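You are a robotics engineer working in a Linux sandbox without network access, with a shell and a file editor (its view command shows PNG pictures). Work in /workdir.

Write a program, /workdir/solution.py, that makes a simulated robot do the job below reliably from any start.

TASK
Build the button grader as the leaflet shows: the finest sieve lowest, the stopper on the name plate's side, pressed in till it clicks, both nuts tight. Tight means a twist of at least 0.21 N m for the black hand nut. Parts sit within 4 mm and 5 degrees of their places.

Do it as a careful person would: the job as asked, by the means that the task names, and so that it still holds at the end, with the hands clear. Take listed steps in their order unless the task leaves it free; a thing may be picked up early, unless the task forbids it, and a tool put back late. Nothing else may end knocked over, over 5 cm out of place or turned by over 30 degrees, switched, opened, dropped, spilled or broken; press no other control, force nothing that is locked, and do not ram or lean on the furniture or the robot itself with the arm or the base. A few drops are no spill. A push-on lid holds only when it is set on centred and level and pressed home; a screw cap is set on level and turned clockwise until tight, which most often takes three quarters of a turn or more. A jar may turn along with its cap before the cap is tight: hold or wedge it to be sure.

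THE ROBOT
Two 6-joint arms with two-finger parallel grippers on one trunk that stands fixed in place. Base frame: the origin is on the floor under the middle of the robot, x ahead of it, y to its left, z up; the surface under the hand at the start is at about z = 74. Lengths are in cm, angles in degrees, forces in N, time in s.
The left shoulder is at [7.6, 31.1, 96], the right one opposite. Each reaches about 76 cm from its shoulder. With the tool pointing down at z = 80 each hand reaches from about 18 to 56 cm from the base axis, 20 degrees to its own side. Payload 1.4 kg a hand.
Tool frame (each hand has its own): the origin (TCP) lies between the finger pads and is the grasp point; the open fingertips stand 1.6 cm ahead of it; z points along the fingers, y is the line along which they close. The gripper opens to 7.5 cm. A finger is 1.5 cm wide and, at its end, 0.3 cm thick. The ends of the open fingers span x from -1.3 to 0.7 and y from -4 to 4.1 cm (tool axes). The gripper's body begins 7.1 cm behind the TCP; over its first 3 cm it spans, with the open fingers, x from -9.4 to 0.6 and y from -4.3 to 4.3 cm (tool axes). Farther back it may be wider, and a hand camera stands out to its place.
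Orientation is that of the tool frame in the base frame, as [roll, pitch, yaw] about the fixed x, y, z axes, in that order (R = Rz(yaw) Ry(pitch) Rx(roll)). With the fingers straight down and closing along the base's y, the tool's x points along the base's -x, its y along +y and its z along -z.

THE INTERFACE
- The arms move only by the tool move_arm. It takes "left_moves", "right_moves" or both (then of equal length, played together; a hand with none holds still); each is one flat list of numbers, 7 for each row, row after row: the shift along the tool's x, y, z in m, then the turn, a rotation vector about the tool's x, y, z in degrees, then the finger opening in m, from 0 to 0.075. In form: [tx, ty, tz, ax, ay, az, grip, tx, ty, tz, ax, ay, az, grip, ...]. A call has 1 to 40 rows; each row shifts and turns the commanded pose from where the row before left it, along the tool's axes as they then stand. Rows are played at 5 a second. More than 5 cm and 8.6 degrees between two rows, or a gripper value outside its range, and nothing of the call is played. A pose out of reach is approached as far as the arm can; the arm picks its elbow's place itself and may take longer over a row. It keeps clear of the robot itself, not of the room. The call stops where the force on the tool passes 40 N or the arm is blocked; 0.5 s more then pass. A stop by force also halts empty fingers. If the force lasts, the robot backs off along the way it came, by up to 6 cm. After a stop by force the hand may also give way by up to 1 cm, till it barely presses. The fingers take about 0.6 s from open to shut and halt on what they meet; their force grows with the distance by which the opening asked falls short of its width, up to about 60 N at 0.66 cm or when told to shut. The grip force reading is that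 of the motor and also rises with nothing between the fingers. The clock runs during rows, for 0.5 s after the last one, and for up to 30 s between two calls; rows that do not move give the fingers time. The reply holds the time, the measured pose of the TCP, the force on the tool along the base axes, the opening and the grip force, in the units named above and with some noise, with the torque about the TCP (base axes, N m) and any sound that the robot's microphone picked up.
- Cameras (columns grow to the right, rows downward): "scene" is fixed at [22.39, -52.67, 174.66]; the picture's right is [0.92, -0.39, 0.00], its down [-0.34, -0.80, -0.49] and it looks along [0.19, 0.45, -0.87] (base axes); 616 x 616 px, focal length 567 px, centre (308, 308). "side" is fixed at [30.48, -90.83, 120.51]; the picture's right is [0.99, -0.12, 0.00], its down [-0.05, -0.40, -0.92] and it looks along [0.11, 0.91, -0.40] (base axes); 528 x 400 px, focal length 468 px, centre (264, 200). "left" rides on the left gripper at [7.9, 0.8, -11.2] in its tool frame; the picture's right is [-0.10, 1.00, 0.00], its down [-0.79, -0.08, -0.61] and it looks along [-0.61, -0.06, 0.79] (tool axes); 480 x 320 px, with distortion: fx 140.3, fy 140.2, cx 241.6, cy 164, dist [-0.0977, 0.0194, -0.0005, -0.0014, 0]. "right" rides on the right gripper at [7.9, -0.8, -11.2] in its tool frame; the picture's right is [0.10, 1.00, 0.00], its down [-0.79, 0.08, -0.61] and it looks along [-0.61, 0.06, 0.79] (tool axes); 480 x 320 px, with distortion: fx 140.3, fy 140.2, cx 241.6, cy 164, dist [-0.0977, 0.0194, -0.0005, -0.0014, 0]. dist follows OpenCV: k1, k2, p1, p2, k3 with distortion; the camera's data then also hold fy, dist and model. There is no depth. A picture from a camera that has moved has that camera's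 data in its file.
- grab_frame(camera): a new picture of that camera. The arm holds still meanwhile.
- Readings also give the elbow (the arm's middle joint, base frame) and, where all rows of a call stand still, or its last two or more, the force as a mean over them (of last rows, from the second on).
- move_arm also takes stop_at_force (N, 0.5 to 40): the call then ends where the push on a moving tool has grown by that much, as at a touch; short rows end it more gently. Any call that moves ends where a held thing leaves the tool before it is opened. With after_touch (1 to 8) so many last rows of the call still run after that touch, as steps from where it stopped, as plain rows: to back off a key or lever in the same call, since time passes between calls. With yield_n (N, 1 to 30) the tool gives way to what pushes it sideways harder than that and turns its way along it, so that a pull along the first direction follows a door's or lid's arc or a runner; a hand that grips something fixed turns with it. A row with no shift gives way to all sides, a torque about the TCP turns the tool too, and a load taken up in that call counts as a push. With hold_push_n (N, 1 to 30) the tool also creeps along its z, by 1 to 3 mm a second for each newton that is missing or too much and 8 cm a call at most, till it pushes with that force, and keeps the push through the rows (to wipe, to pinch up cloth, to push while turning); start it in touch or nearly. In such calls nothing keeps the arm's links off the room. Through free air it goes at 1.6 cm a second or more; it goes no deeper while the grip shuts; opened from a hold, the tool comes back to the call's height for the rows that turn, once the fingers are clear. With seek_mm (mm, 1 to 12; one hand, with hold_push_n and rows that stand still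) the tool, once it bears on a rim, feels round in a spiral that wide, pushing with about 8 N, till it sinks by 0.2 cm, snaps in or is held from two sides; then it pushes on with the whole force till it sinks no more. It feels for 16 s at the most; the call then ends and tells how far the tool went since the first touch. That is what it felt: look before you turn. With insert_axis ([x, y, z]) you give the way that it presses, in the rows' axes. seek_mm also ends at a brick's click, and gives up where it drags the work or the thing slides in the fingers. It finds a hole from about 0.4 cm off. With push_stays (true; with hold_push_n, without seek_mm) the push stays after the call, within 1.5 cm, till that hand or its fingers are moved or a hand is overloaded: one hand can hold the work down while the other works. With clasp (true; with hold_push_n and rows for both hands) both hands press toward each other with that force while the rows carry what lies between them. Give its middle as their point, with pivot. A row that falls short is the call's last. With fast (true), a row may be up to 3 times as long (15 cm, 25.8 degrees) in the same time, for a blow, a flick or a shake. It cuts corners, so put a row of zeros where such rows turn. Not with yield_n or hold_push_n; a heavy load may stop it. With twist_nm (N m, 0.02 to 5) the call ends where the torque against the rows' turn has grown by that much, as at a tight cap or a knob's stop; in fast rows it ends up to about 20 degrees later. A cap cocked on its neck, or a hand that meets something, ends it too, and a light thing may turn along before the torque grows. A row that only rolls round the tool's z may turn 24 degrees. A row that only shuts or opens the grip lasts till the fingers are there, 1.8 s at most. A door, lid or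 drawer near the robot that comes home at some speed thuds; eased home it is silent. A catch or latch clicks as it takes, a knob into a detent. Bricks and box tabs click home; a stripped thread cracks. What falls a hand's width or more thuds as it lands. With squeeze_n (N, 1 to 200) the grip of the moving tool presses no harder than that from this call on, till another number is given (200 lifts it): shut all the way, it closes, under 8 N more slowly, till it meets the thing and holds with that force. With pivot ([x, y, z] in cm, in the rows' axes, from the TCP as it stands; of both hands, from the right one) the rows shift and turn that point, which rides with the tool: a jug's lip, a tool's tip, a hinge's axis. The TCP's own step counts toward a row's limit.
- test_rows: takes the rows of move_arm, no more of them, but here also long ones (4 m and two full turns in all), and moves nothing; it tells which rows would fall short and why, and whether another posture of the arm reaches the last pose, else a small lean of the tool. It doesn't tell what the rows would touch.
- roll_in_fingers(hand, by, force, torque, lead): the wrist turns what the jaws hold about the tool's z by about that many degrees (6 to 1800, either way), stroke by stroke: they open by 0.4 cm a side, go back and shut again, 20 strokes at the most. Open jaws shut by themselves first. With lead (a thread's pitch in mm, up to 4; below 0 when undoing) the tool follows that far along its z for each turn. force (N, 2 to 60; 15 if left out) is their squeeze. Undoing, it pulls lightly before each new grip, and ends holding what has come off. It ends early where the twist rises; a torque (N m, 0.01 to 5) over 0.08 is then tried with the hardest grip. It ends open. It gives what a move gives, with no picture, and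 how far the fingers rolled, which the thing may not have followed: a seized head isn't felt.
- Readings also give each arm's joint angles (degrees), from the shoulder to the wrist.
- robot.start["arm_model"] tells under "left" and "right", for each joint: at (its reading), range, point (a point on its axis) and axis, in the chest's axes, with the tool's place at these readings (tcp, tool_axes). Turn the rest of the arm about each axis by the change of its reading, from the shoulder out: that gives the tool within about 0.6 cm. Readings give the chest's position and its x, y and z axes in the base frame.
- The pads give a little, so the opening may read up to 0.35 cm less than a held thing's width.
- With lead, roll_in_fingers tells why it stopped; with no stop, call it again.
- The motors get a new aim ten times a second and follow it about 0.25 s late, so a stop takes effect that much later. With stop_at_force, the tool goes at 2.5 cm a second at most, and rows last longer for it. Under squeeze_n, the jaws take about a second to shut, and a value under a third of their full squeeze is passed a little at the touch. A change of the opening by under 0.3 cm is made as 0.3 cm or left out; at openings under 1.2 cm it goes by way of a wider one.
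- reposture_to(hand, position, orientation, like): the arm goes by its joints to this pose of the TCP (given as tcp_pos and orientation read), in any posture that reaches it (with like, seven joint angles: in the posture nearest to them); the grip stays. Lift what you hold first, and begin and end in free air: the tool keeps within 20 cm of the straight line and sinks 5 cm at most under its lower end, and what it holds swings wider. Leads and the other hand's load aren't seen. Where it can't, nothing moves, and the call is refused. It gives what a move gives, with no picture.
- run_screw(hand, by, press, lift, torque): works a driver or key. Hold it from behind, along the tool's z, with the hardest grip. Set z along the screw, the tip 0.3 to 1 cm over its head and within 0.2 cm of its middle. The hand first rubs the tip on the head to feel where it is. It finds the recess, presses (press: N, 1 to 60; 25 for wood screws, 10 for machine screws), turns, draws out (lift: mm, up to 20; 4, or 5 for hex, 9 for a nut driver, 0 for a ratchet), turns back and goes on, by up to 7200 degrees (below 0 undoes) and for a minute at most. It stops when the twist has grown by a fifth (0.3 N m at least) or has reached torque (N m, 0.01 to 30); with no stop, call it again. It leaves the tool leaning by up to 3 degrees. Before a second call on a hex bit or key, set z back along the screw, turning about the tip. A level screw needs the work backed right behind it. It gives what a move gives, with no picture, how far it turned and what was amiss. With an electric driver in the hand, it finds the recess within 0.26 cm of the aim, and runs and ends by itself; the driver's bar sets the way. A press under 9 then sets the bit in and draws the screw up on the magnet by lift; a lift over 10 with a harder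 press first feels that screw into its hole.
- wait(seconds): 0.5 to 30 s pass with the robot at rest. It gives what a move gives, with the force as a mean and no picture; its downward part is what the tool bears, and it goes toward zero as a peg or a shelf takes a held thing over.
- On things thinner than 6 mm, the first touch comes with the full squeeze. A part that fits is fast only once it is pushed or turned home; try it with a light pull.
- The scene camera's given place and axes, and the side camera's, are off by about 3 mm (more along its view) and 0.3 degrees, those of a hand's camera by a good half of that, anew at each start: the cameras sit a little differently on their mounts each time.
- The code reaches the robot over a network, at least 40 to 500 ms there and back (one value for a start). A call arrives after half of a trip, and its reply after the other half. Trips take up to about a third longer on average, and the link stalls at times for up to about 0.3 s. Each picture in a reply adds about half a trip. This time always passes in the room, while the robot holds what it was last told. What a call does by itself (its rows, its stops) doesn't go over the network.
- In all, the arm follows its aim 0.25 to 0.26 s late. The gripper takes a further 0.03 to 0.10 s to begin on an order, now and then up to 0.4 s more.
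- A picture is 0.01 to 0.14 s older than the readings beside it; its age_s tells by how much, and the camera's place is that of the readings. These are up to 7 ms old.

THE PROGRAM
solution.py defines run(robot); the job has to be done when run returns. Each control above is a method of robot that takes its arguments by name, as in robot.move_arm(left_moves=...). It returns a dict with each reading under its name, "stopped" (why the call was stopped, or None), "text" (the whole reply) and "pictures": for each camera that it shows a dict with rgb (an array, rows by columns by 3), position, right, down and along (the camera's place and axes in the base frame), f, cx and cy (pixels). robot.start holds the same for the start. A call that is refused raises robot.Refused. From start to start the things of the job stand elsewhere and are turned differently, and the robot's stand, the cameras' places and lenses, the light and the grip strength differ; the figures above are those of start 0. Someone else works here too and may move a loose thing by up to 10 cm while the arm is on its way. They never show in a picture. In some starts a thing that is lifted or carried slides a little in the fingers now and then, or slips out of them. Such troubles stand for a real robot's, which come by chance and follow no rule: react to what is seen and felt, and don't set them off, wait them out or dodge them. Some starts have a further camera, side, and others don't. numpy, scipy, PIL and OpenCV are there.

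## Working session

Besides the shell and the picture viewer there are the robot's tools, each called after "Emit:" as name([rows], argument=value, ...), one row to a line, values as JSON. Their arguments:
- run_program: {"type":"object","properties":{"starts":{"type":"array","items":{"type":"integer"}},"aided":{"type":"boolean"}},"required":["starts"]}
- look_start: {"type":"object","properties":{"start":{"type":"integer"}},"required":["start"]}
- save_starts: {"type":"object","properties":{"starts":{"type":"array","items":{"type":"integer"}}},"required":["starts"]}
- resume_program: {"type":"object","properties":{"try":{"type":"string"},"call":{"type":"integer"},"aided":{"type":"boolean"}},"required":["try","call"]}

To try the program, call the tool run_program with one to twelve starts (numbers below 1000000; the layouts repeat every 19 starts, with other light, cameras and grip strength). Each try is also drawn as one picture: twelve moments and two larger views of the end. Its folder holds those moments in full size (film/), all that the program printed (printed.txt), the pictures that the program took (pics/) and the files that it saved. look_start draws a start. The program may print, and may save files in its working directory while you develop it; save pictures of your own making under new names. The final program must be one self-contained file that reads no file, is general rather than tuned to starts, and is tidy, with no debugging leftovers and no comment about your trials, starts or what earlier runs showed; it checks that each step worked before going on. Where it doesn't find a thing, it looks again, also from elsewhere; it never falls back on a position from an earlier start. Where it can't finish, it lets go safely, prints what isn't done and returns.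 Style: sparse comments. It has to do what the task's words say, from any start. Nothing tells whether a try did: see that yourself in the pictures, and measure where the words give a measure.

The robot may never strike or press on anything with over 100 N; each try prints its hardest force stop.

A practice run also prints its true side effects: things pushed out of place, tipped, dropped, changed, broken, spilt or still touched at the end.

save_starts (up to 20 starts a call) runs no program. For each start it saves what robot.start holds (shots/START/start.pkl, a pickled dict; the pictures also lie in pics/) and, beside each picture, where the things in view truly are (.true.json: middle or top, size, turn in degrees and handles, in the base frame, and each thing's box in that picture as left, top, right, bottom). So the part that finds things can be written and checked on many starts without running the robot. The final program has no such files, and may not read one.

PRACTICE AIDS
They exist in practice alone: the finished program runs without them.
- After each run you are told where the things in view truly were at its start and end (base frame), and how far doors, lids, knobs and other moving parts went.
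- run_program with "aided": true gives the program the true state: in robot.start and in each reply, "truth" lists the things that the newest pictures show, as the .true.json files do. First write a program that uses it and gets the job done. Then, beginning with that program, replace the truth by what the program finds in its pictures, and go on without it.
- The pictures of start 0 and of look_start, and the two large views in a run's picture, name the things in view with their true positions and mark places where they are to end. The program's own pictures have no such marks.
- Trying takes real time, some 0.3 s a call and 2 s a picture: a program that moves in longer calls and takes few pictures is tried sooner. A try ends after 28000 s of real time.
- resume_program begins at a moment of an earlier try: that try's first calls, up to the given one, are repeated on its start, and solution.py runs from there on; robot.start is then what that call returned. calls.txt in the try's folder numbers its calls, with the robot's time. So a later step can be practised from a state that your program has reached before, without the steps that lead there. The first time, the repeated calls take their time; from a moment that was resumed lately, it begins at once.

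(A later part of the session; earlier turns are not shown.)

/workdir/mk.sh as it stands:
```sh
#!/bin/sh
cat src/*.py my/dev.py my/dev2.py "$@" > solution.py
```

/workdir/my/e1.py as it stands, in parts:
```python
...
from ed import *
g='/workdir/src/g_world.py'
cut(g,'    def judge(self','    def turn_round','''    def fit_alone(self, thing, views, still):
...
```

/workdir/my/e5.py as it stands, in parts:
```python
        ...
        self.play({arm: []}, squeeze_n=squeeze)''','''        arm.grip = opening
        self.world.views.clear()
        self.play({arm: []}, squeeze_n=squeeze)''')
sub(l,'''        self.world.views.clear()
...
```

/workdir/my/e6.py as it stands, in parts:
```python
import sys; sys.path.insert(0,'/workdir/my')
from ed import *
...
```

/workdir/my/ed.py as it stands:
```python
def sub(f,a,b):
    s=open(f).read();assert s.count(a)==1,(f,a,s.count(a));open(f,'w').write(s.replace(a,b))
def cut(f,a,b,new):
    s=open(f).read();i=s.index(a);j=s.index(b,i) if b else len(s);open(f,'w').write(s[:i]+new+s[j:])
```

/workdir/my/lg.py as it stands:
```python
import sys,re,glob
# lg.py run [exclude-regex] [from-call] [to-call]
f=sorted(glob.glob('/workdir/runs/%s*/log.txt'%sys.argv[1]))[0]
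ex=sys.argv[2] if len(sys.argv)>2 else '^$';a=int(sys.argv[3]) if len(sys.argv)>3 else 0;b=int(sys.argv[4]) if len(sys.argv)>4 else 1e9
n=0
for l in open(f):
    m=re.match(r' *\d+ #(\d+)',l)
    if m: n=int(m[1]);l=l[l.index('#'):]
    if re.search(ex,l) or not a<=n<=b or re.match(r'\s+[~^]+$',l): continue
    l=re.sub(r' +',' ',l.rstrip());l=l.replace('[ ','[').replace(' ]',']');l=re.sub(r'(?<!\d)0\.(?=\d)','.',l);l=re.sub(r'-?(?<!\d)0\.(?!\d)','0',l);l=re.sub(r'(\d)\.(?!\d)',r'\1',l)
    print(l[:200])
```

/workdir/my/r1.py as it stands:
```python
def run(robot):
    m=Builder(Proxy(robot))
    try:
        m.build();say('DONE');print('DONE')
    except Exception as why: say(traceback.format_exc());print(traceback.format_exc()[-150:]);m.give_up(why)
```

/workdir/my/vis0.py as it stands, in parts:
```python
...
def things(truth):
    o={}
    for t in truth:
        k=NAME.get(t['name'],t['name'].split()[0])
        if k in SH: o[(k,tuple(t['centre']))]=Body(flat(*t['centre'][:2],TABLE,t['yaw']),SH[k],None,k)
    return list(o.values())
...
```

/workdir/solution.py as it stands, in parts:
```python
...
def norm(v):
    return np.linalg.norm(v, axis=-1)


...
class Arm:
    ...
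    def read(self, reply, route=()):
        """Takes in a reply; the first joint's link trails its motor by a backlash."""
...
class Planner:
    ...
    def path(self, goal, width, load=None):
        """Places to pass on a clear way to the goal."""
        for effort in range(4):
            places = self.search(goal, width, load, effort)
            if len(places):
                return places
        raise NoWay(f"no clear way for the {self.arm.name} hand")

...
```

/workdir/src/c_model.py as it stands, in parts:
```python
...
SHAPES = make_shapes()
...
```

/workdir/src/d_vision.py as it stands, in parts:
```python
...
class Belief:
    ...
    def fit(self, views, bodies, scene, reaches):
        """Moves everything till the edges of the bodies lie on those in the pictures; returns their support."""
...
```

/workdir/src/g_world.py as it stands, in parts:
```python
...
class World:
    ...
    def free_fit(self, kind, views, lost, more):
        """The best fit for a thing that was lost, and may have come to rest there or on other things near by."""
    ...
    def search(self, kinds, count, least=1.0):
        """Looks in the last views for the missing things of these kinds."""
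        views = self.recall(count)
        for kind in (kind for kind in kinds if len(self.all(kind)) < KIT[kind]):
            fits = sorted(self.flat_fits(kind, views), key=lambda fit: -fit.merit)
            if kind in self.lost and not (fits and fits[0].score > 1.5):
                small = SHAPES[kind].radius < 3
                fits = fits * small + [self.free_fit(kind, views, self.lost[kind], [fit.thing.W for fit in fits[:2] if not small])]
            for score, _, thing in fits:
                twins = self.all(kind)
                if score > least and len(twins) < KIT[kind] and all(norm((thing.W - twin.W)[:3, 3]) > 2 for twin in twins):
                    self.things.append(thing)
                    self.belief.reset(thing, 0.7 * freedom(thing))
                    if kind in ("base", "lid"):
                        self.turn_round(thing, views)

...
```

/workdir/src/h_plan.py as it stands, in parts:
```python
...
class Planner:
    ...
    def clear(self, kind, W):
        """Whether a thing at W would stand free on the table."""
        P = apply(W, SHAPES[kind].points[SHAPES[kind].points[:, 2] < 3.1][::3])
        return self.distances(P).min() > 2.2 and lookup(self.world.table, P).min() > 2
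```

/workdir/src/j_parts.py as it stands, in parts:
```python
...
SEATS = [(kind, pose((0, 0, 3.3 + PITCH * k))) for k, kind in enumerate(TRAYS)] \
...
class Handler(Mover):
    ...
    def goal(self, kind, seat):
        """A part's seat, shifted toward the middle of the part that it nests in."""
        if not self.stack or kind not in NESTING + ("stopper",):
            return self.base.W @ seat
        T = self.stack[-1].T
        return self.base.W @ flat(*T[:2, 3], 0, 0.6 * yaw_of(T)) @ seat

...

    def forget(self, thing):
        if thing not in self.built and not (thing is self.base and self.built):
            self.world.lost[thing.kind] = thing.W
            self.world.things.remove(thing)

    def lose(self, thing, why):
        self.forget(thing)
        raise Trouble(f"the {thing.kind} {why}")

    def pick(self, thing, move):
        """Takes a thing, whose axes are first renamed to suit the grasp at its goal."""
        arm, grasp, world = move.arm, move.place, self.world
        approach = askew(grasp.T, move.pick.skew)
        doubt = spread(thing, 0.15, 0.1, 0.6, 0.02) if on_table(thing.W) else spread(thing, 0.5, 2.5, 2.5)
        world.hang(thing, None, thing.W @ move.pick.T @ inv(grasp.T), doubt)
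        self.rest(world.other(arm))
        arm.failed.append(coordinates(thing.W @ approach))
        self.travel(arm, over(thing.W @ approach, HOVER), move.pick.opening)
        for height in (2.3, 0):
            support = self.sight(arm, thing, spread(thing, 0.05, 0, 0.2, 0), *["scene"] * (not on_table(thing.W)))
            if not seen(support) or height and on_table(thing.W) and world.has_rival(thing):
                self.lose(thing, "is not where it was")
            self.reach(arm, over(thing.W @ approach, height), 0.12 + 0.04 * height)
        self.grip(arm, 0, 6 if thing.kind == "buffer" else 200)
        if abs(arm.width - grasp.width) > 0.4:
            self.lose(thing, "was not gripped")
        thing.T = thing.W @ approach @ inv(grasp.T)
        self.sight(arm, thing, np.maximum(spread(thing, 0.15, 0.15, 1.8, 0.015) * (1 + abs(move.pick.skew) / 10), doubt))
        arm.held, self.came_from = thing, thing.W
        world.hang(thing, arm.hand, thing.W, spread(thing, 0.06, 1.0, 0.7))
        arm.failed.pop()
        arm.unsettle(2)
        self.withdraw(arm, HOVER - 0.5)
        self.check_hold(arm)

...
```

View /tmp/c.png

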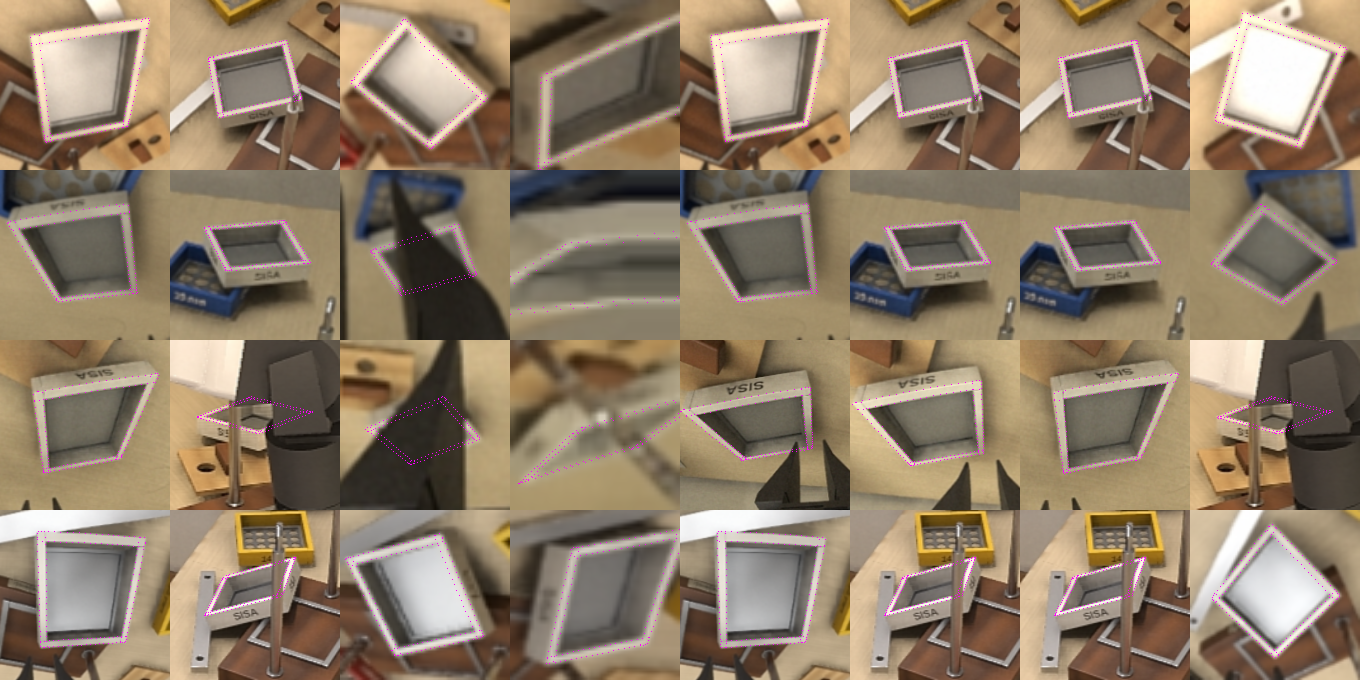

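```bash
cd /workdir; python3 - <<'EOF'
import sys; sys.path.insert(0,'/workdir/my')
from ed import *
j='/workdir/src/j_parts.py'
cut(j,'    def forget(self','    def lose(','''    def forget(self, thing):
        if thing in self.built or thing is self.base and self.built:
            return
        self.world.things.remove(thing)
        if thing is not self.base:
            G = self.goal(*SEATS[len(self.built)])
            self.world.lost[thing.kind] = G if norm((G - thing.W)[:2, 3]) < 1.5 else thing.W

''')
EOF
./mk.sh my/r1.py; python3 -c "exec(open('solution.py').read())"; rm -f log.txt
```

```text
(no output)
```

Emit:
run_program(starts=[6,7,14,15,16,17,18,0,4,10,11,1], aided=true)

```text
start 6: the program ran to its end; ended at 164 s after 70 calls; force stops 0; side effects: none; picture: runs/034_start6/film.png
truly, at the start (base frame, cm): grader base middle [60.4, 9.6, 86.4], turned 39.0 degrees; white catch pan middle [57.1, 53.2, 75.5], turned 156.0 degrees; red sieve middle [64.6, -16.1, 75.5], turned -109.0 degrees; yellow sieve middle [42.1, 33.9, 75.5], turned -82.0 degrees; green sieve middle [53.9, -37.1, 75.5], turned 13.0 degrees; blue sieve middle [40.3, 51.3, 75.5], turned -67.0 degrees; black sieve middle [46.8, -10.7, 75.5], turned -88.0 degrees; wooden lid middle [68.7, 36.5, 75.5], turned -161.0 degrees; cross bar middle [44.3, 11.4, 74.6], turned -90.0 degrees; rubber buffer middle [48.3, -22.4, 74.5], turned 13.0 degrees; rubber buffer middle [41.7, -41.8, 74.5], turned 48.0 degrees; orange stopper middle [36.8, 7.8, 75.1], turned -19.0 degrees; black hand nut middle [38.7, -30.5, 74.8], turned -170.0 degrees; black hand nut middle [37.8, -21.7, 74.8], turned 4.0 degrees
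truly, at the end (base frame, cm): grader base middle [60.4, 9.6, 86.4], turned 39.0 degrees; white catch pan middle [60.3, 9.6, 78.8], turned 130.0 degrees; red sieve middle [64.6, -16.1, 75.5], turned -109.0 degrees; yellow sieve middle [42.1, 33.9, 75.5], turned -82.0 degrees; green sieve middle [53.9, -37.1, 75.5], turned 13.0 degrees; blue sieve middle [40.3, 51.3, 75.5], turned -67.0 degrees; black sieve middle [40.4, -6.6, 75.5], turned -82.0 degrees; wooden lid middle [68.7, 36.5, 75.5], turned -161.0 degrees; cross bar middle [44.3, 11.4, 74.6], turned -90.0 degrees; rubber buffer middle [48.3, -22.4, 74.5], turned 13.0 degrees; rubber buffer middle [41.7, -41.8, 74.5], turned 48.0 degrees; orange stopper middle [36.8, 7.8, 75.1], turned -19.0 degrees; black hand nut middle [38.7, -30.5, 74.8], turned -170.0 degrees; black hand nut middle [37.8, -21.7, 74.8], turned 4.0 degrees
Setback: the black is not where it was
st[kind], [fit.thing.W for fit in fits[:2] if not small])]
           ~~~~~^~~~~~~
TypeError: can't multiply sequence by non-int of type 'numpy.bool'

Stopped: can't multiply sequence by non-int of type 'numpy.bool'
Not done: fitting red, yellow, green, blue, black, lid, stopper, bar, buffer, buffer, nut, nut

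start 7: the program ran to its end; ended at 1693 s after 811 calls; force stops 0; side effects: none; picture: runs/034_start7/film.png
truly, at the start (base frame, cm): grader base middle [53.4, 6.1, 86.4], turned -95.0 degrees; white catch pan middle [74.3, 44.9, 75.5], turned -162.0 degrees; red sieve middle [45.9, -27.4, 75.5], turned -113.0 degrees; yellow sieve middle [42.8, 28.0, 75.5], turned -88.0 degrees; green sieve middle [71.6, -32.3, 75.5], turned 110.0 degrees; blue sieve middle [45.1, 47.7, 75.5], turned -3.0 degrees; black sieve middle [35.7, -8.0, 75.5], turned -30.0 degrees; wooden lid middle [58.7, 31.8, 75.5], turned -92.0 degrees; cross bar middle [31.7, 22.8, 74.6], turned -97.0 degrees; rubber buffer middle [43.4, -45.6, 74.5], turned 180.0 degrees; rubber buffer middle [64.2, -18.0, 74.5], turned 89.0 degrees; orange stopper middle [38.5, 13.2, 75.1], turned -122.0 degrees; black hand nut middle [33.4, 5.9, 74.8], turned 8.0 degrees; black hand nut middle [57.3, -32.1, 74.8], turned 16.0 degrees
truly, at the end (base frame, cm): grader base middle [42.8, 2.2, 86.4], turned -103.0 degrees; white catch pan middle [42.8, 2.3, 78.8], turned 168.0 degrees; red sieve middle [42.9, 2.3, 81.3], turned -12.0 degrees; yellow sieve middle [43.0, 2.3, 83.8], turned 168.0 degrees; green sieve middle [42.9, 2.3, 86.3], turned 167.0 degrees; blue sieve middle [42.8, 2.2, 88.8], turned -103.0 degrees; black sieve middle [42.8, 2.2, 91.3], turned -103.0 degrees; wooden lid middle [42.7, 2.3, 93.8], turned -103.0 degrees; cross bar middle [42.9, 2.2, 96.1], turned -103.0 degrees; rubber buffer middle [40.8, -6.8, 97.2], turned -75.0 degrees; rubber buffer middle [44.8, 11.2, 97.2], turned 131.0 degrees; orange stopper middle [39.8, 2.9, 93.9], turned -105.0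 degrees; black hand nut middle [44.8, 11.2, 98.5], turned 37.0 degrees; black hand nut middle [40.8, -6.7, 98.5], turned 72.0 degrees
Setback: the buffer would not go in
DONE

start 14: the program ran to its end; ended at 1664 s after 734 calls; force stops 0; side effects: none; picture: runs/034_start14/film.png
truly, at the start (base frame, cm): grader base middle [51.9, 5.6, 86.4], turned -91.0 degrees; white catch pan middle [63.2, 44.8, 75.5], turned -40.0 degrees; red sieve middle [61.8, -13.9, 75.5], turned 83.0 degrees; yellow sieve middle [38.2, 29.0, 75.5], turned 80.0 degrees; green sieve middle [66.6, -40.4, 75.5], turned -103.0 degrees; blue sieve middle [44.6, 44.8, 75.5], turned -10.0 degrees; black sieve middle [36.5, -18.8, 75.5], turned -41.0 degrees; wooden lid middle [57.3, 26.1, 75.5], turned -99.0 degrees; cross bar middle [33.9, 9.9, 74.6], turned -74.0 degrees; rubber buffer middle [31.3, -45.1, 74.5], turned 53.0 degrees; rubber buffer middle [51.1, -26.5, 74.5], turned 136.0 degrees; orange stopper middle [37.4, -5.1, 75.1], turned -168.0 degrees; black hand nut middle [43.9, -31.1, 74.8], turned 62.0 degrees; black hand nut middle [47.1, -41.9, 74.8], turned -134.0 degrees
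truly, at the end (base frame, cm): grader base middle [41.9, -14.2, 86.4], turned -103.0 degrees; white catch pan middle [42.0, -14.1, 78.8], turned -103.0 degrees; red sieve middle [41.9, -14.1, 81.3], turned 77.0 degrees; yellow sieve middle [41.9, -14.1, 83.8], turned -12.0 degrees; green sieve middle [41.9, -14.2, 86.3], turned -12.0 degrees; blue sieve middle [42.0, -14.2, 88.8], turned -102.0 degrees; black sieve middle [42.0, -14.2, 91.3], turned -12.0 degrees; wooden lid middle [42.0, -14.2, 93.8], turned -103.0 degrees; cross bar middle [41.9, -14.1, 96.1], turned -103.0 degrees; rubber buffer middle [39.9, -23.2, 97.2], turned 160.0 degrees; rubber buffer middle [43.9, -5.2, 97.2], turned -177.0 degrees; orange stopper middle [39.1, -13.5, 93.9], turned 149.0 degrees; black hand nut middle [43.9, -5.2, 98.5], turned 109.0 degrees; black hand nut middle [39.9, -23.2, 98.5], turned -83.0 degrees
Setback: an arm touched something
Setback: an arm touched something
DONE

start 15: the program ran to its end; ended at 1532 s after 701 calls; force stops 0; side effects: none; picture: runs/034_start15/film.png
truly, at the start (base frame, cm): grader base middle [53.1, 8.4, 86.4], turned -94.0 degrees; white catch pan middle [58.4, 49.7, 75.5], turned 86.0 degrees; red sieve middle [49.7, -13.7, 75.5], turned -64.0 degrees; yellow sieve middle [39.5, 31.3, 75.5], turned 9.0 degrees; green sieve middle [64.6, -34.5, 75.5], turned 77.0 degrees; blue sieve middle [41.7, 48.7, 75.5], turned 72.0 degrees; black sieve middle [33.5, -11.7, 75.5], turned -82.0 degrees; wooden lid middle [57.5, 32.4, 75.5], turned -106.0 degrees; cross bar middle [35.5, 13.7, 74.6], turned -131.0 degrees; rubber buffer middle [63.7, -5.1, 74.5], turned 171.0 degrees; rubber buffer middle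 [34.9, -24.7, 74.5], turned -20.0 degrees; orange stopper middle [35.9, -37.7, 75.1], turned -153.0 degrees; black hand nut middle [42.0, -42.3, 74.8], turned 101.0 degrees; black hand nut middle [51.0, -41.0, 74.8], turned 18.0 degrees
truly, at the end (base frame, cm): grader base middle [38.7, -8.2, 86.4], turned -82.0 degrees; white catch pan middle [38.7, -8.1, 78.8], turned 8.0 degrees; red sieve middle [38.7, -8.1, 81.3], turned 8.0 degrees; yellow sieve middle [38.7, -8.1, 83.8], turned -81.0 degrees; green sieve middle [38.7, -8.2, 86.3], turned -171.0 degrees; blue sieve middle [38.7, -8.2, 88.8], turned 9.0 degrees; black sieve middle [38.7, -8.2, 91.3], turned -81.0 degrees; wooden lid middle [38.8, -8.1, 93.8], turned -81.0 degrees; cross bar middle [38.5, -8.2, 96.1], turned -82.0 degrees; rubber buffer middle [37.3, 0.9, 97.2], turned -122.0 degrees; rubber buffer middle [39.9, -17.3, 97.2], turned 47.0 degrees; orange stopper middle [35.8, -8.6, 93.9], turned -135.0 degrees; black hand nut middle [37.3, 0.9, 98.5], turned 178.0 degrees; black hand nut middle [40.0, -17.3, 98.5], turned 81.0 degrees
Setback: the yellow is not where it was
DONE

start 16: the program ran to its end; ended at 1459 s after 652 calls; force stops 0; side effects: none; picture: runs/034_start16/film.png
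truly, at the start (base frame, cm): grader base middle [48.7, 4.8, 86.4], turned -88.0 degrees; white catch pan middle [59.8, 45.6, 75.5], turned 23.0 degrees; red sieve middle [53.1, -16.7, 75.5], turned -169.0 degrees; yellow sieve middle [34.2, 28.2, 75.5], turned -137.0 degrees; green sieve middle [52.8, -37.8, 75.5], turned -32.0 degrees; blue sieve middle [32.4, 49.5, 75.5], turned -20.0 degrees; black sieve middle [37.4, -16.1, 75.5], turned -96.0 degrees; wooden lid middle [53.3, 26.1, 75.5], turned -101.0 degrees; cross bar middle [32.0, 5.1, 74.6], turned 94.0 degrees; rubber buffer middle [40.7, -48.6, 74.5], turned -178.0 degrees; rubber buffer middle [25.4, -13.3, 74.5], turned 52.0 degrees; orange stopper middle [34.8, -38.2, 75.1], turned 153.0 degrees; black hand nut middle [37.5, -26.0, 74.8], turned -111.0 degrees; black hand nut middle [30.1, -30.4, 74.8], turned 27.0 degrees
truly, at the end (base frame, cm): grader base middle [44.9, 1.1, 86.4], turned -108.0 degrees; white catch pan middle [44.9, 1.1, 78.8], turned -108.0 degrees; red sieve middle [45.0, 1.1, 81.3], turned -108.0 degrees; yellow sieve middle [44.9, 1.1, 83.8], turned 162.0 degrees; green sieve middle [44.9, 1.1, 86.3], turned 72.0 degrees; blue sieve middle [44.8, 1.1, 88.8], turned 162.0 degrees; black sieve middle [44.9, 1.2, 91.3], turned -108.0 degrees; wooden lid middle [44.9, 1.2, 93.8], turned -108.0 degrees; cross bar middle [44.8, 1.1, 96.1], turned 72.0 degrees; rubber buffer middle [41.9, -7.6, 97.2], turned -73.0 degrees; rubber buffer middle [47.7, 9.9, 97.2], turned 78.0 degrees; orange stopper middle [42.0, 2.1, 93.9], turned 155.0 degrees; black hand nut middle [42.0, -7.6, 98.5], turned -74.0 degrees; black hand nut middle [47.8, 9.9, 98.5], turned 100.0 degrees
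Setback: the white is not where it was
DONE

start 17: the program ran to its end; ended at 294 s after 149 calls; force stops 0; side effects: none; picture: runs/034_start17/film.png
truly, at the start (base frame, cm): grader base middle [47.5, 14.9, 86.4], turned 87.0 degrees; white catch pan middle [52.1, 56.1, 75.5], turned -69.0 degrees; red sieve middle [48.8, -7.2, 75.5], turned 7.0 degrees; yellow sieve middle [25.9, 34.9, 75.5], turned 62.0 degrees; green sieve middle [53.0, -23.1, 75.5], turned -127.0 degrees; blue sieve middle [34.0, 56.0, 75.5], turned 35.0 degrees; black sieve middle [33.9, -9.0, 75.5], turned -91.0 degrees; wooden lid middle [42.5, 36.2, 75.5], turned -103.0 degrees; cross bar middle [30.5, 13.4, 74.6], turned -104.0 degrees; rubber buffer middle [39.4, -22.3, 74.5], turned 76.0 degrees; rubber buffer middle [40.2, -34.0, 74.5], turned 32.0 degrees; orange stopper middle [39.7, -28.0, 75.1], turned 136.0 degrees; black hand nut middle [19.7, 9.7, 74.8], turned 1.0 degrees; black hand nut middle [21.6, -21.1, 74.8], turned 147.0 degrees
truly, at the end (base frame, cm): grader base middle [47.5, 14.9, 86.4], turned 87.0 degrees; white catch pan middle [47.6, 14.9, 78.8], turned 177.0 degrees; red sieve middle [47.6, 14.9, 81.3], turned -3.0 degrees; yellow sieve middle [47.5, 14.8, 83.8], turned -93.0 degrees; green sieve middle [47.5, 14.9, 86.3], turned -93.0 degrees; blue sieve middle [41.1, 52.9, 75.5], turned 34.0 degrees; black sieve middle [33.9, -9.0, 75.5], turned -91.0 degrees; wooden lid middle [42.5, 36.2, 75.5], turned -103.0 degrees; cross bar middle [30.5, 13.4, 74.6], turned -104.0 degrees; rubber buffer middle [39.4, -22.3, 74.5], turned 76.0 degrees; rubber buffer middle [40.2, -34.0, 74.5], turned 32.0 degrees; orange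 stopper middle [39.7, -28.0, 75.1], turned 136.0 degrees; black hand nut middle [19.7, 9.7, 74.8], turned 1.0 degrees; black hand nut middle [21.6, -21.1, 74.8], turned 147.0 degrees
Setback: the blue is not where it was
st[kind], [fit.thing.W for fit in fits[:2] if not small])]
           ~~~~~^~~~~~~
TypeError: can't multiply sequence by non-int of type 'numpy.bool'

Stopped: can't multiply sequence by non-int of type 'numpy.bool'
Not done: fitting blue, black, lid, stopper, bar, buffer, buffer, nut, nut

start 18: the program ran to its end; ended at 94 s after 38 calls; force stops 0; side effects: none; picture: runs/034_start18/film.png
truly, at the start (base frame, cm): grader base middle [49.3, 3.9, 86.4], turned -97.0 degrees; white catch pan middle [56.8, 50.1, 75.5], turned -112.0 degrees; red sieve middle [58.3, -17.7, 75.5], turned -85.0 degrees; yellow sieve middle [37.4, 26.1, 75.5], turned 23.0 degrees; green sieve middle [63.2, -33.1, 75.5], turned -111.0 degrees; blue sieve middle [35.7, 43.4, 75.5], turned -157.0 degrees; black sieve middle [43.4, -17.7, 75.5], turned -93.0 degrees; wooden lid middle [60.6, 31.6, 75.5], turned 175.0 degrees; cross bar middle [34.3, 4.9, 74.6], turned -71.0 degrees; rubber buffer middle [30.1, -30.2, 74.5], turned 154.0 degrees; rubber buffer middle [61.4, -44.0, 74.5], turned 168.0 degrees; orange stopper middle [30.4, -22.7, 75.1], turned 78.0 degrees; black hand nut middle [42.8, -30.7, 74.8], turned 123.0 degrees; black hand nut middle [32.7, -14.5, 74.8], turned -165.0 degrees
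truly, at the end (base frame, cm): grader base middle [49.3, 3.9, 86.4], turned -97.0 degrees; white catch pan middle [48.1, 51.6, 75.5], turned -117.0 degrees; red sieve middle [58.3, -17.7, 75.5], turned -85.0 degrees; yellow sieve middle [37.4, 26.1, 75.5], turned 23.0 degrees; green sieve middle [63.2, -33.1, 75.5], turned -111.0 degrees; blue sieve middle [35.7, 43.4, 75.5], turned -157.0 degrees; black sieve middle [43.4, -17.7, 75.5], turned -93.0 degrees; wooden lid middle [60.6, 31.6, 75.5], turned 175.0 degrees; cross bar middle [34.3, 4.9, 74.6], turned -71.0 degrees; rubber buffer middle [30.1, -30.2, 74.5], turned 154.0 degrees; rubber buffer middle [61.4, -44.0, 74.5], turned 168.0 degrees; orange stopper middle [30.4, -22.7, 75.1], turned 78.0 degrees; black hand nut middle [42.8, -30.7, 74.8], turned 123.0 degrees; black hand nut middle [32.7, -14.5, 74.8], turned -165.0 degrees
Setback: the white is not where it was
st[kind], [fit.thing.W for fit in fits[:2] if not small])]
           ~~~~~^~~~~~~
TypeError: can't multiply sequence by non-int of type 'numpy.bool'

Stopped: can't multiply sequence by non-int of type 'numpy.bool'
Not done: fitting white, red, yellow, green, blue, black, lid, stopper, bar, buffer, buffer, nut, nut

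start 0: the program ran to its end; ended at 2721 s after 1374 calls; force stops 0; side effects: none; picture: runs/034_start0/film.png
truly, at the start (base frame, cm): grader base middle [49.3, 14.6, 86.4], turned -84.0 degrees; white catch pan middle [64.0, 55.2, 75.5], turned 103.0 degrees; red sieve middle [60.8, -7.1, 75.5], turned 95.0 degrees; yellow sieve middle [45.7, 37.6, 75.5], turned -83.0 degrees; green sieve middle [72.7, -22.5, 75.5], turned 113.0 degrees; blue sieve middle [47.2, 53.6, 75.5], turned -122.0 degrees; black sieve middle [44.1, -6.2, 75.5], turned -91.0 degrees; wooden lid middle [60.6, 34.4, 75.5], turned -94.0 degrees; cross bar middle [29.7, 25.6, 74.6], turned 91.0 degrees; rubber buffer middle [38.4, -40.3, 74.5], turned -65.0 degrees; rubber buffer middle [30.8, -2.6, 74.5], turned 49.0 degrees; orange stopper middle [33.0, -22.9, 75.1], turned -157.0 degrees; black hand nut middle [33.2, -12.1, 74.8], turned -123.0 degrees; black hand nut middle [48.9, -21.3, 74.8], turned -140.0 degrees
truly, at the end (base frame, cm): grader base middle [43.5, 1.2, 86.4], turned -90.0 degrees; white catch pan middle [43.5, 1.3, 78.8], turned 0.0 degrees; red sieve middle [43.6, 1.3, 81.3], turned 180.0 degrees; yellow sieve middle [43.7, 1.3, 83.8], turned 180.0 degrees; green sieve middle [43.8, 1.3, 86.3], turned 180.0 degrees; blue sieve middle [43.8, 1.3, 88.8], turned 89.0 degrees; black sieve middle [43.8, 1.3, 91.3], turned -91.0 degrees; wooden lid middle [43.9, 1.3, 93.8], turned -91.0 degrees; cross bar middle [43.5, 1.2, 96.1], turned 90.0 degrees; rubber buffer middle [43.5, -8.0, 97.2], turned 37.0 degrees; rubber buffer middle [43.6, 10.4, 97.2], turned 37.0 degrees; orange stopper middle [40.9, 1.4, 93.9], turned -111.0 degrees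; black hand nut middle [43.5, 10.4, 98.5], turned -151.0 degrees; black hand nut middle [43.4, -8.0, 98.5], turned -98.0 degrees
Setback: the stopper would not go in
Setback: the stack stands out of line
Setback: the stack stands out of line
Setback: the stack stands out of line
Setback: the stack stands out of line
Setback: the stack stands out of line
Setback: the stack stands out of line
a,**k)
  File "solution.py", line 2008, in true_up
    raise Trouble("the stack stands out of line")
<run_path>.Trouble: the stack stands out of line

Stopped: the stack stands out of line
Not done: the last check of the stack

start 4: the program ran to its end; ended at 1634 s after 775 calls; force stops 0; side effects: none; picture: runs/034_start4/film.png
truly, at the start (base frame, cm): grader base middle [58.4, -0.9, 86.4], turned -100.0 degrees; white catch pan middle [68.5, 40.5, 75.5], turned -123.0 degrees; red sieve middle [66.3, -22.6, 75.5], turned 92.0 degrees; yellow sieve middle [44.1, 23.2, 75.5], turned -88.0 degrees; green sieve middle [64.8, -45.3, 75.5], turned 11.0 degrees; blue sieve middle [43.2, 38.4, 75.5], turned -107.0 degrees; black sieve middle [47.0, -21.0, 75.5], turned -90.0 degrees; wooden lid middle [63.7, 21.3, 75.5], turned -155.0 degrees; cross bar middle [40.3, 1.8, 74.6], turned -67.0 degrees; rubber buffer middle [39.7, -29.9, 74.5], turned 104.0 degrees; rubber buffer middle [45.3, -12.0, 74.5], turned 99.0 degrees; orange stopper middle [42.2, -41.5, 75.1], turned -173.0 degrees; black hand nut middle [45.5, -32.0, 74.8], turned -115.0 degrees; black hand nut middle [35.0, -13.4, 74.8], turned -110.0 degrees
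truly, at the end (base frame, cm): grader base middle [45.4, -0.9, 86.4], turned -78.0 degrees; white catch pan middle [45.4, -0.9, 78.8], turned -168.0 degrees; red sieve middle [45.3, -0.9, 81.3], turned -168.0 degrees; yellow sieve middle [45.4, -0.9, 83.8], turned -78.0 degrees; green sieve middle [45.3, -0.9, 86.3], turned 102.0 degrees; blue sieve middle [45.3, -1.0, 88.8], turned -78.0 degrees; black sieve middle [45.3, -1.1, 91.3], turned -77.0 degrees; wooden lid middle [45.4, -1.1, 93.8], turned -77.0 degrees; cross bar middle [45.5, -1.0, 96.1], turned -78.0 degrees; rubber buffer middle [43.6, 8.2, 97.2], turned -171.0 degrees; rubber buffer middle [47.2, -9.9, 97.2], turned 153.0 degrees; orange stopper middle [42.5, -1.7, 93.9], turned -142.0 degrees; black hand nut middle [43.5, 8.1, 98.5], turned 35.0 degrees; black hand nut middle [47.2, -9.9, 98.5], turned -101.0 degrees
Setback: the white is not where it was
DONE

start 10: the program ran to its end; ended at 2512 s after 1002 calls; force stops 0; side effects: none; picture: runs/034_start10/film.png
truly, at the start (base frame, cm): grader base middle [59.9, 7.9, 86.4], turned -95.0 degrees; white catch pan middle [66.6, 46.5, 75.5], turned 137.0 degrees; red sieve middle [58.9, -13.9, 75.5], turned 165.0 degrees; yellow sieve middle [38.6, 31.5, 75.5], turned 84.0 degrees; green sieve middle [57.5, -31.5, 75.5], turned -78.0 degrees; blue sieve middle [43.7, 47.8, 75.5], turned -77.0 degrees; black sieve middle [36.6, -15.0, 75.5], turned -114.0 degrees; wooden lid middle [60.4, 28.9, 75.5], turned 12.0 degrees; cross bar middle [34.0, 10.7, 74.6], turned -118.0 degrees; rubber buffer middle [41.6, -46.7, 74.5], turned 77.0 degrees; rubber buffer middle [30.9, -39.7, 74.5], turned -143.0 degrees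; orange stopper middle [46.7, 9.5, 75.1], turned -133.0 degrees; black hand nut middle [46.4, -42.4, 74.8], turned -90.0 degrees; black hand nut middle [36.5, -27.0, 74.8], turned -95.0 degrees
truly, at the end (base frame, cm): grader base middle [41.3, -5.8, 86.4], turned -58.0 degrees; white catch pan middle [41.3, -5.7, 78.8], turned 32.0 degrees; red sieve middle [41.4, -5.7, 81.3], turned -148.0 degrees; yellow sieve middle [41.4, -5.6, 83.8], turned 122.0 degrees; green sieve middle [41.3, -5.7, 86.3], turned -58.0 degrees; blue sieve middle [41.3, -5.7, 88.8], turned -58.0 degrees; black sieve middle [41.3, -5.7, 91.3], turned 32.0 degrees; wooden lid middle [41.4, -5.7, 93.8], turned -58.0 degrees; cross bar middle [41.3, -5.8, 96.1], turned 122.0 degrees; rubber buffer middle [46.1, -13.6, 97.2], turned 70.0 degrees; rubber buffer middle [36.5, 2.0, 97.2], turned 8.0 degrees; orange stopper middle [38.9, -7.2, 94.0], turned -174.0 degrees; black hand nut middle [36.4, 2.1, 98.5], turned -18.0 degrees; black hand nut middle [46.1, -13.6, 98.5], turned -60.0 degrees
Setback: no clear way for the left hand
Setback: no clear way for the left hand
Setback: the stack stands out of line
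DONE

start 11: the program ran to its end; ended at 1663 s after 782 calls; force stops 0; side effects: none; picture: runs/034_start11/film.png
truly, at the start (base frame, cm): grader base middle [53.5, 10.1, 86.4], turned 179.0 degrees; white catch pan middle [63.5, 48.3, 75.5], turned -68.0 degrees; red sieve middle [63.7, -6.2, 75.5], turned 73.0 degrees; yellow sieve middle [34.2, 28.5, 75.5], turned -95.0 degrees; green sieve middle [53.1, -28.2, 75.5], turned -90.0 degrees; blue sieve middle [46.6, 48.5, 75.5], turned -103.0 degrees; black sieve middle [39.0, -13.0, 75.5], turned 11.0 degrees; wooden lid middle [61.9, 27.0, 75.5], turned -94.0 degrees; cross bar middle [36.6, 9.2, 74.6], turned 85.0 degrees; rubber buffer middle [42.6, -24.2, 74.5], turned -83.0 degrees; rubber buffer middle [61.0, -42.5, 74.5], turned 83.0 degrees; orange stopper middle [43.1, -35.4, 75.1], turned -125.0 degrees; black hand nut middle [28.2, -1.6, 74.8], turned 113.0 degrees; black hand nut middle [52.7, -2.2, 74.8], turned 53.0 degrees
truly, at the end (base frame, cm): grader base middle [42.3, 5.0, 86.4], turned -112.0 degrees; white catch pan middle [42.3, 5.1, 78.8], turned -22.0 degrees; red sieve middle [42.3, 5.1, 81.3], turned 158.0 degrees; yellow sieve middle [42.3, 5.1, 83.8], turned -22.0 degrees; green sieve middle [42.3, 5.1, 86.3], turned -22.0 degrees; blue sieve middle [42.3, 5.2, 88.8], turned -21.0 degrees; black sieve middle [42.2, 5.1, 91.3], turned 69.0 degrees; wooden lid middle [42.1, 5.1, 93.8], turned -111.0 degrees; cross bar middle [42.2, 5.0, 96.1], turned 68.0 degrees; rubber buffer middle [38.8, -3.5, 97.2], turned -26.0 degrees; rubber buffer middle [45.6, 13.5, 97.2], turned 151.0 degrees; orange stopper middle [39.3, 6.2, 93.9], turned -56.0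 degrees; black hand nut middle [45.7, 13.6, 98.5], turned 55.0 degrees; black hand nut middle [38.9, -3.5, 98.5], turned 65.0 degrees
DONE

start 1: the program ran to its end; ended at 1670 s after 745 calls; force stops 0; side effects: none; picture: runs/034_start1/film.png
truly, at the start (base frame, cm): grader base middle [45.1, 9.4, 86.4], turned 177.0 degrees; white catch pan middle [54.7, 48.4, 75.5], turned -120.0 degrees; red sieve middle [50.5, -8.3, 75.5], turned 109.0 degrees; yellow sieve middle [31.0, 32.3, 75.5], turned 70.0 degrees; green sieve middle [36.2, -28.8, 75.5], turned 170.0 degrees; blue sieve middle [35.6, 56.3, 75.5], turned 83.0 degrees; black sieve middle [27.1, -13.8, 75.5], turned 165.0 degrees; wooden lid middle [49.1, 26.3, 75.5], turned -66.0 degrees; cross bar middle [23.2, 7.0, 74.6], turned 112.0 degrees; rubber buffer middle [32.0, -39.1, 74.5], turned 179.0 degrees; rubber buffer middle [49.9, -23.9, 74.5], turned 158.0 degrees; orange stopper middle [37.6, -7.7, 75.1], turned 22.0 degrees; black hand nut middle [20.9, -26.5, 74.8], turned 179.0 degrees; black hand nut middle [22.1, -32.1, 74.8], turned 153.0 degrees
truly, at the end (base frame, cm): grader base middle [35.1, 2.9, 86.4], turned -155.0 degrees; white catch pan middle [35.1, 2.9, 78.8], turned -155.0 degrees; red sieve middle [35.1, 2.9, 81.3], turned -155.0 degrees; yellow sieve middle [35.1, 3.0, 83.8], turned 115.0 degrees; green sieve middle [35.1, 2.9, 86.3], turned -155.0 degrees; blue sieve middle [35.2, 2.9, 88.8], turned 25.0 degrees; black sieve middle [35.1, 2.9, 91.3], turned -65.0 degrees; wooden lid middle [35.1, 2.9, 93.8], turned -155.0 degrees; cross bar middle [35.0, 2.8, 96.1], turned 25.0 degrees; rubber buffer middle [43.4, 6.8, 97.2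], turned -92.0 degrees; rubber buffer middle [26.7, -1.0, 97.2], turned 171.0 degrees; orange stopper middle [33.8, 5.7, 93.9], turned 27.0 degrees; black hand nut middle [43.4, 6.8, 98.5], turned -147.0 degrees; black hand nut middle [26.7, -1.0, 98.5], turned -138.0 degrees
DONE
```

```bash
cd /workdir; python3 - <<'EOF'
import sys; sys.path.insert(0,'/workdir/my')
from ed import *
g='/workdir/src/g_world.py';j='/workdir/src/j_parts.py'
sub(g,'''                small = SHAPES[kind].radius < 3
                fits = fits * small + [self.free_fit(kind, views, self.lost[kind], [fit.thing.W for fit in fits[:2] if not small])]
''','''                large = SHAPES[kind].radius > 3
                free = self.free_fit(kind, views, self.lost[kind], [fit.thing.W for fit in fits[:2] if large])
                fits = [free] if large else fits + [free]
''')
sub(j,'''        arm.failed.append(''','''        world.views.clear()
        arm.failed.append(''')
EOF
n=$(grep -h '== end' runs/034_start0/log.txt | head -1 | sed -E 's/.*#([0-9]+).*/\1/'); python3 my/lg.py 034_start0 'reach|STATE|turn|sight nut' $n $((n+110)) | cut -c1-200
```

```text
#811 == end
#811 stack true [43.5 1.2 -90] [-.1 0] [-.2 .1] [-.2 .1] [-.2 .1] [-.2 .1] [9.2 -.1] [-.1 .2] est [0 .1] [-.2 .2] [-.2 .1] [-.2 .1] [-.2 .1] [-.1 .1] [-.1 .1]
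#819 width 2.82
#821 sight stopper [32 23] rel [-.01 -2.84 18.94 1.6 .32 -.16] TRUE [0 -2.8 18.89] -15.0 0 hand [.3 -.67 -.53 -19.98 -3.7 19.86]
#821 stack true [43.5 1.2 -90] [-.1 0] [-.2 .1] [-.2 .1] [-.2 .1] [-.2 .2] [9.2 -.1] [0 .2] est [0 0] [-.1 .1] [-.2 .1] [-.2 .1] [-.2 .1] [-.1 .1] [0 .2]
#829 sight stopper [31 25] rel [-.06 -2.9 18.97 .97 .24 -.44] TRUE [-.1 -2.8 18.89] -15.0 0 hand [.31 -.69 -.52 -19.19 -3.36 19.84]
#835 sight stopper [30 25] rel [-.05 -2.89 18.99 1.27 .22 -.25] TRUE [-.1 -2.7 18.89] -14.0 0 hand [.31 -.7 -.49 -18.29 -3.13 19.85]
#842 sight stopper [31 21] rel [.08 -2.89 18.99 1.27 .22 -.26] TRUE [.1 -2.7 18.89] -14.0 0 hand [.32 -.7 -.48 -17.46 -2.86 19.84]
#842 stack true [43.5 1.2 -90] [-.1 0] [-.1 .1] [-.1 .1] [-.1 .1] [-.1 .2] [9.2 -.1] [0 .3] est [0 -.1] [-.1 .1] [-.1 .1] [-.1 .1] [-.1 .1] [0 .2] [0 .3]
#842 let_go
#851 width 2.82
#853 sight stopper [36 27] rel [.23 -2.81 18.98 1.69 .27 -.23] TRUE [.2 -2.7 18.89] -14.0 0 hand [.32 -.67 -.8 -19.7 -3.5 19.83]
#853 stack true [43.5 1.2 -90] [-.1 0] [-.1 .1] [-.1 .1] [-.1 .1] [0 .2] [9.2 -.1] [.1 .3] est [0 -.1] [-.1 .1] [-.1 .1] [-.1 .1] [0 .1] [0 .2] [.1 .3]
#858 sight stopper [34 23] rel [.12 -2.88 19.06 1.53 .35 -.25] TRUE [.1 -2.7 18.99] -14.0 1 hand [.32 -.66 -.78 -18.6 -3 19.8]
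#864 sight stopper [34 24] rel [.04 -2.87 19.03 1.98 .27 -.36] TRUE [0 -2.7 18.89] -13.0 0 hand [.31 -.65 -.77 -17.11 -2.46 19.78]
#872 sight stopper [34 25] rel [-.07 -2.87 19.03 1.51 .32 -.22] TRUE [-.1 -2.7 18.89] -13.0 0 hand [.3 -.63 -.79 -15.67 -1.86 19.75]
#872 stack true [43.5 1.2 -90] [-.1 0] [-.1 .1] [-.1 .1] [-.1 .1] [-.1 .2] [9.2 -.1] [-.2 .3] est [0 -.1] [-.1 .1] [-.1 .1] [-.1 .1] [-.1 .1] [-.2 .2] [-.2 .3]
#872 let_go
#879 width 2.82
#881 sight stopper [33 29] rel [.01 -2.84 19.01 1.96 .38 -.21] TRUE [0 -2.7 18.89] -13.0 0 hand [.27 -.63 -.69 -19.47 -3.49 19.7]
#881 stack true [43.5 1.2 -90] [-.1 0] [-.1 .1] [-.1 .1] [-.1 .1] [-.1 .2] [9.2 -.1] [-.1 .3] est [0 -.1] [-.1 .1] [-.1 .1] [-.1 .1] [-.1 .2] [-.1 .2] [-.1 .3]
#889 sight stopper [33 29] rel [.01 -3.01 19 1.27 .4 -.34] TRUE [0 -2.7 18.89] -13.0 0 hand [.28 -.62 -.71 -18.36 -2.97 19.67]
#896 sight stopper [31 26] rel [.03 -3.02 19.04 1.3 .22 -.21] TRUE [0 -2.7 18.99] -13.0 0 hand [.29 -.62 -.69 -16.97 -2.72 19.69]
#903 sight stopper [31 25] rel [-.07 -2.95 19.08 1.31 .11 -.49] TRUE [-.1 -2.6 18.99] -13.0 0 hand [.29 -.62 -.67 -15.65 -2.38 19.69]
#903 stack true [43.4 1.2 -90] [-.1 .1] [-.1 .2] [-.1 .2] [-.1 .2] [-.1 .3] [9.2 0] [-.2 .4] est [-.1 -.1] [-.1 .1] [-.1 .1] [-.1 .1] [-.1 .1] [-.1 .2] [-.2 .4]
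#903 let_go
#907 TROUBLE the stack stands out of line
#907 recover
#910 == end
#910 stack true [43.4 1.2 -90] [-.1 .1] [-.1 .2] [-.1 .2] [-.1 .2] [-.1 .3] [9.2 0] [-.2 .4] est [.1 -.3] [-.1 .1] [-.1 .1] [-.1 .1] [-.1 .2] [-.1 .2] [-.2 .3]
#917 width 2.79
#919 sight stopper [32 23] rel [-.08 -2.91 19.06 1.92 .16 -.54] TRUE [-.1 -2.6 18.89] -13.0 0 hand [.23 -.6 -.67 -18.8 -3.78 19.68]
#919 stack true [43.4 1.2 -90] [-.1 .1] [-.1 .2] [-.1 .2] [-.1 .2] [-.1 .3] [9.2 0] [-.2 .4] est [0 -.4] [-.1 .1] [-.1 .1] [-.1 .2] [-.1 .2] [-.1 .2] [-.1 .3]
```

```bash
cd /workdir; wc -l src/*.py my/dev.py my/dev2.py my/r1.py my/r4.py; ls runs | tail -30; cat mk.sh; cat my/res.sh
```

```text
   105 src/a_head.py
    55 src/b_kin.py
   166 src/c_model.py
   247 src/d_vision.py
   100 src/e_find.py
   163 src/f_arm.py
   183 src/g_world.py
   197 src/h_plan.py
   104 src/i_moves.py
   346 src/j_parts.py
   175 src/k_base.py
   271 src/l_job.py
    58 my/dev.py
    53 my/dev2.py
     5 my/r1.py
    23 my/r4.py
  2251 total
030_start9
031_start2
032_start1
032_start12
032_start13
032_start14
032_start15
032_start2
032_start3
032_start5
032_start6
032_start7
032_start8
032_start9
033_start11
033_start16
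033_start17
033_start18
034_start0
034_start1
034_start10
034_start11
034_start14
034_start15
034_start16
034_start17
034_start18
034_start4
034_start6
034_start7
#!/bin/sh
cat src/*.py my/dev.py my/dev2.py "$@" > solution.py
#!/bin/sh
# res.sh run state nbuilt : builds a resume program and prints the call number
D=$(ls -d /workdir/runs/$1* | head -1)
cat > /workdir/my/r2.py <<EOT
def run(robot):
    m=load_state(Builder,Proxy(robot),'$D/$2.pkl')
    try:
        ${4:-pass}
        while len(m.built)<$3: m.step()
        save_state(m,"end")
    except Exception: say(traceback.format_exc());print(traceback.format_exc()[-300:])
EOT
cd /workdir && ./mk.sh my/r2.py; basename $D; grep "STATE $2\$" $D/log.txt
```

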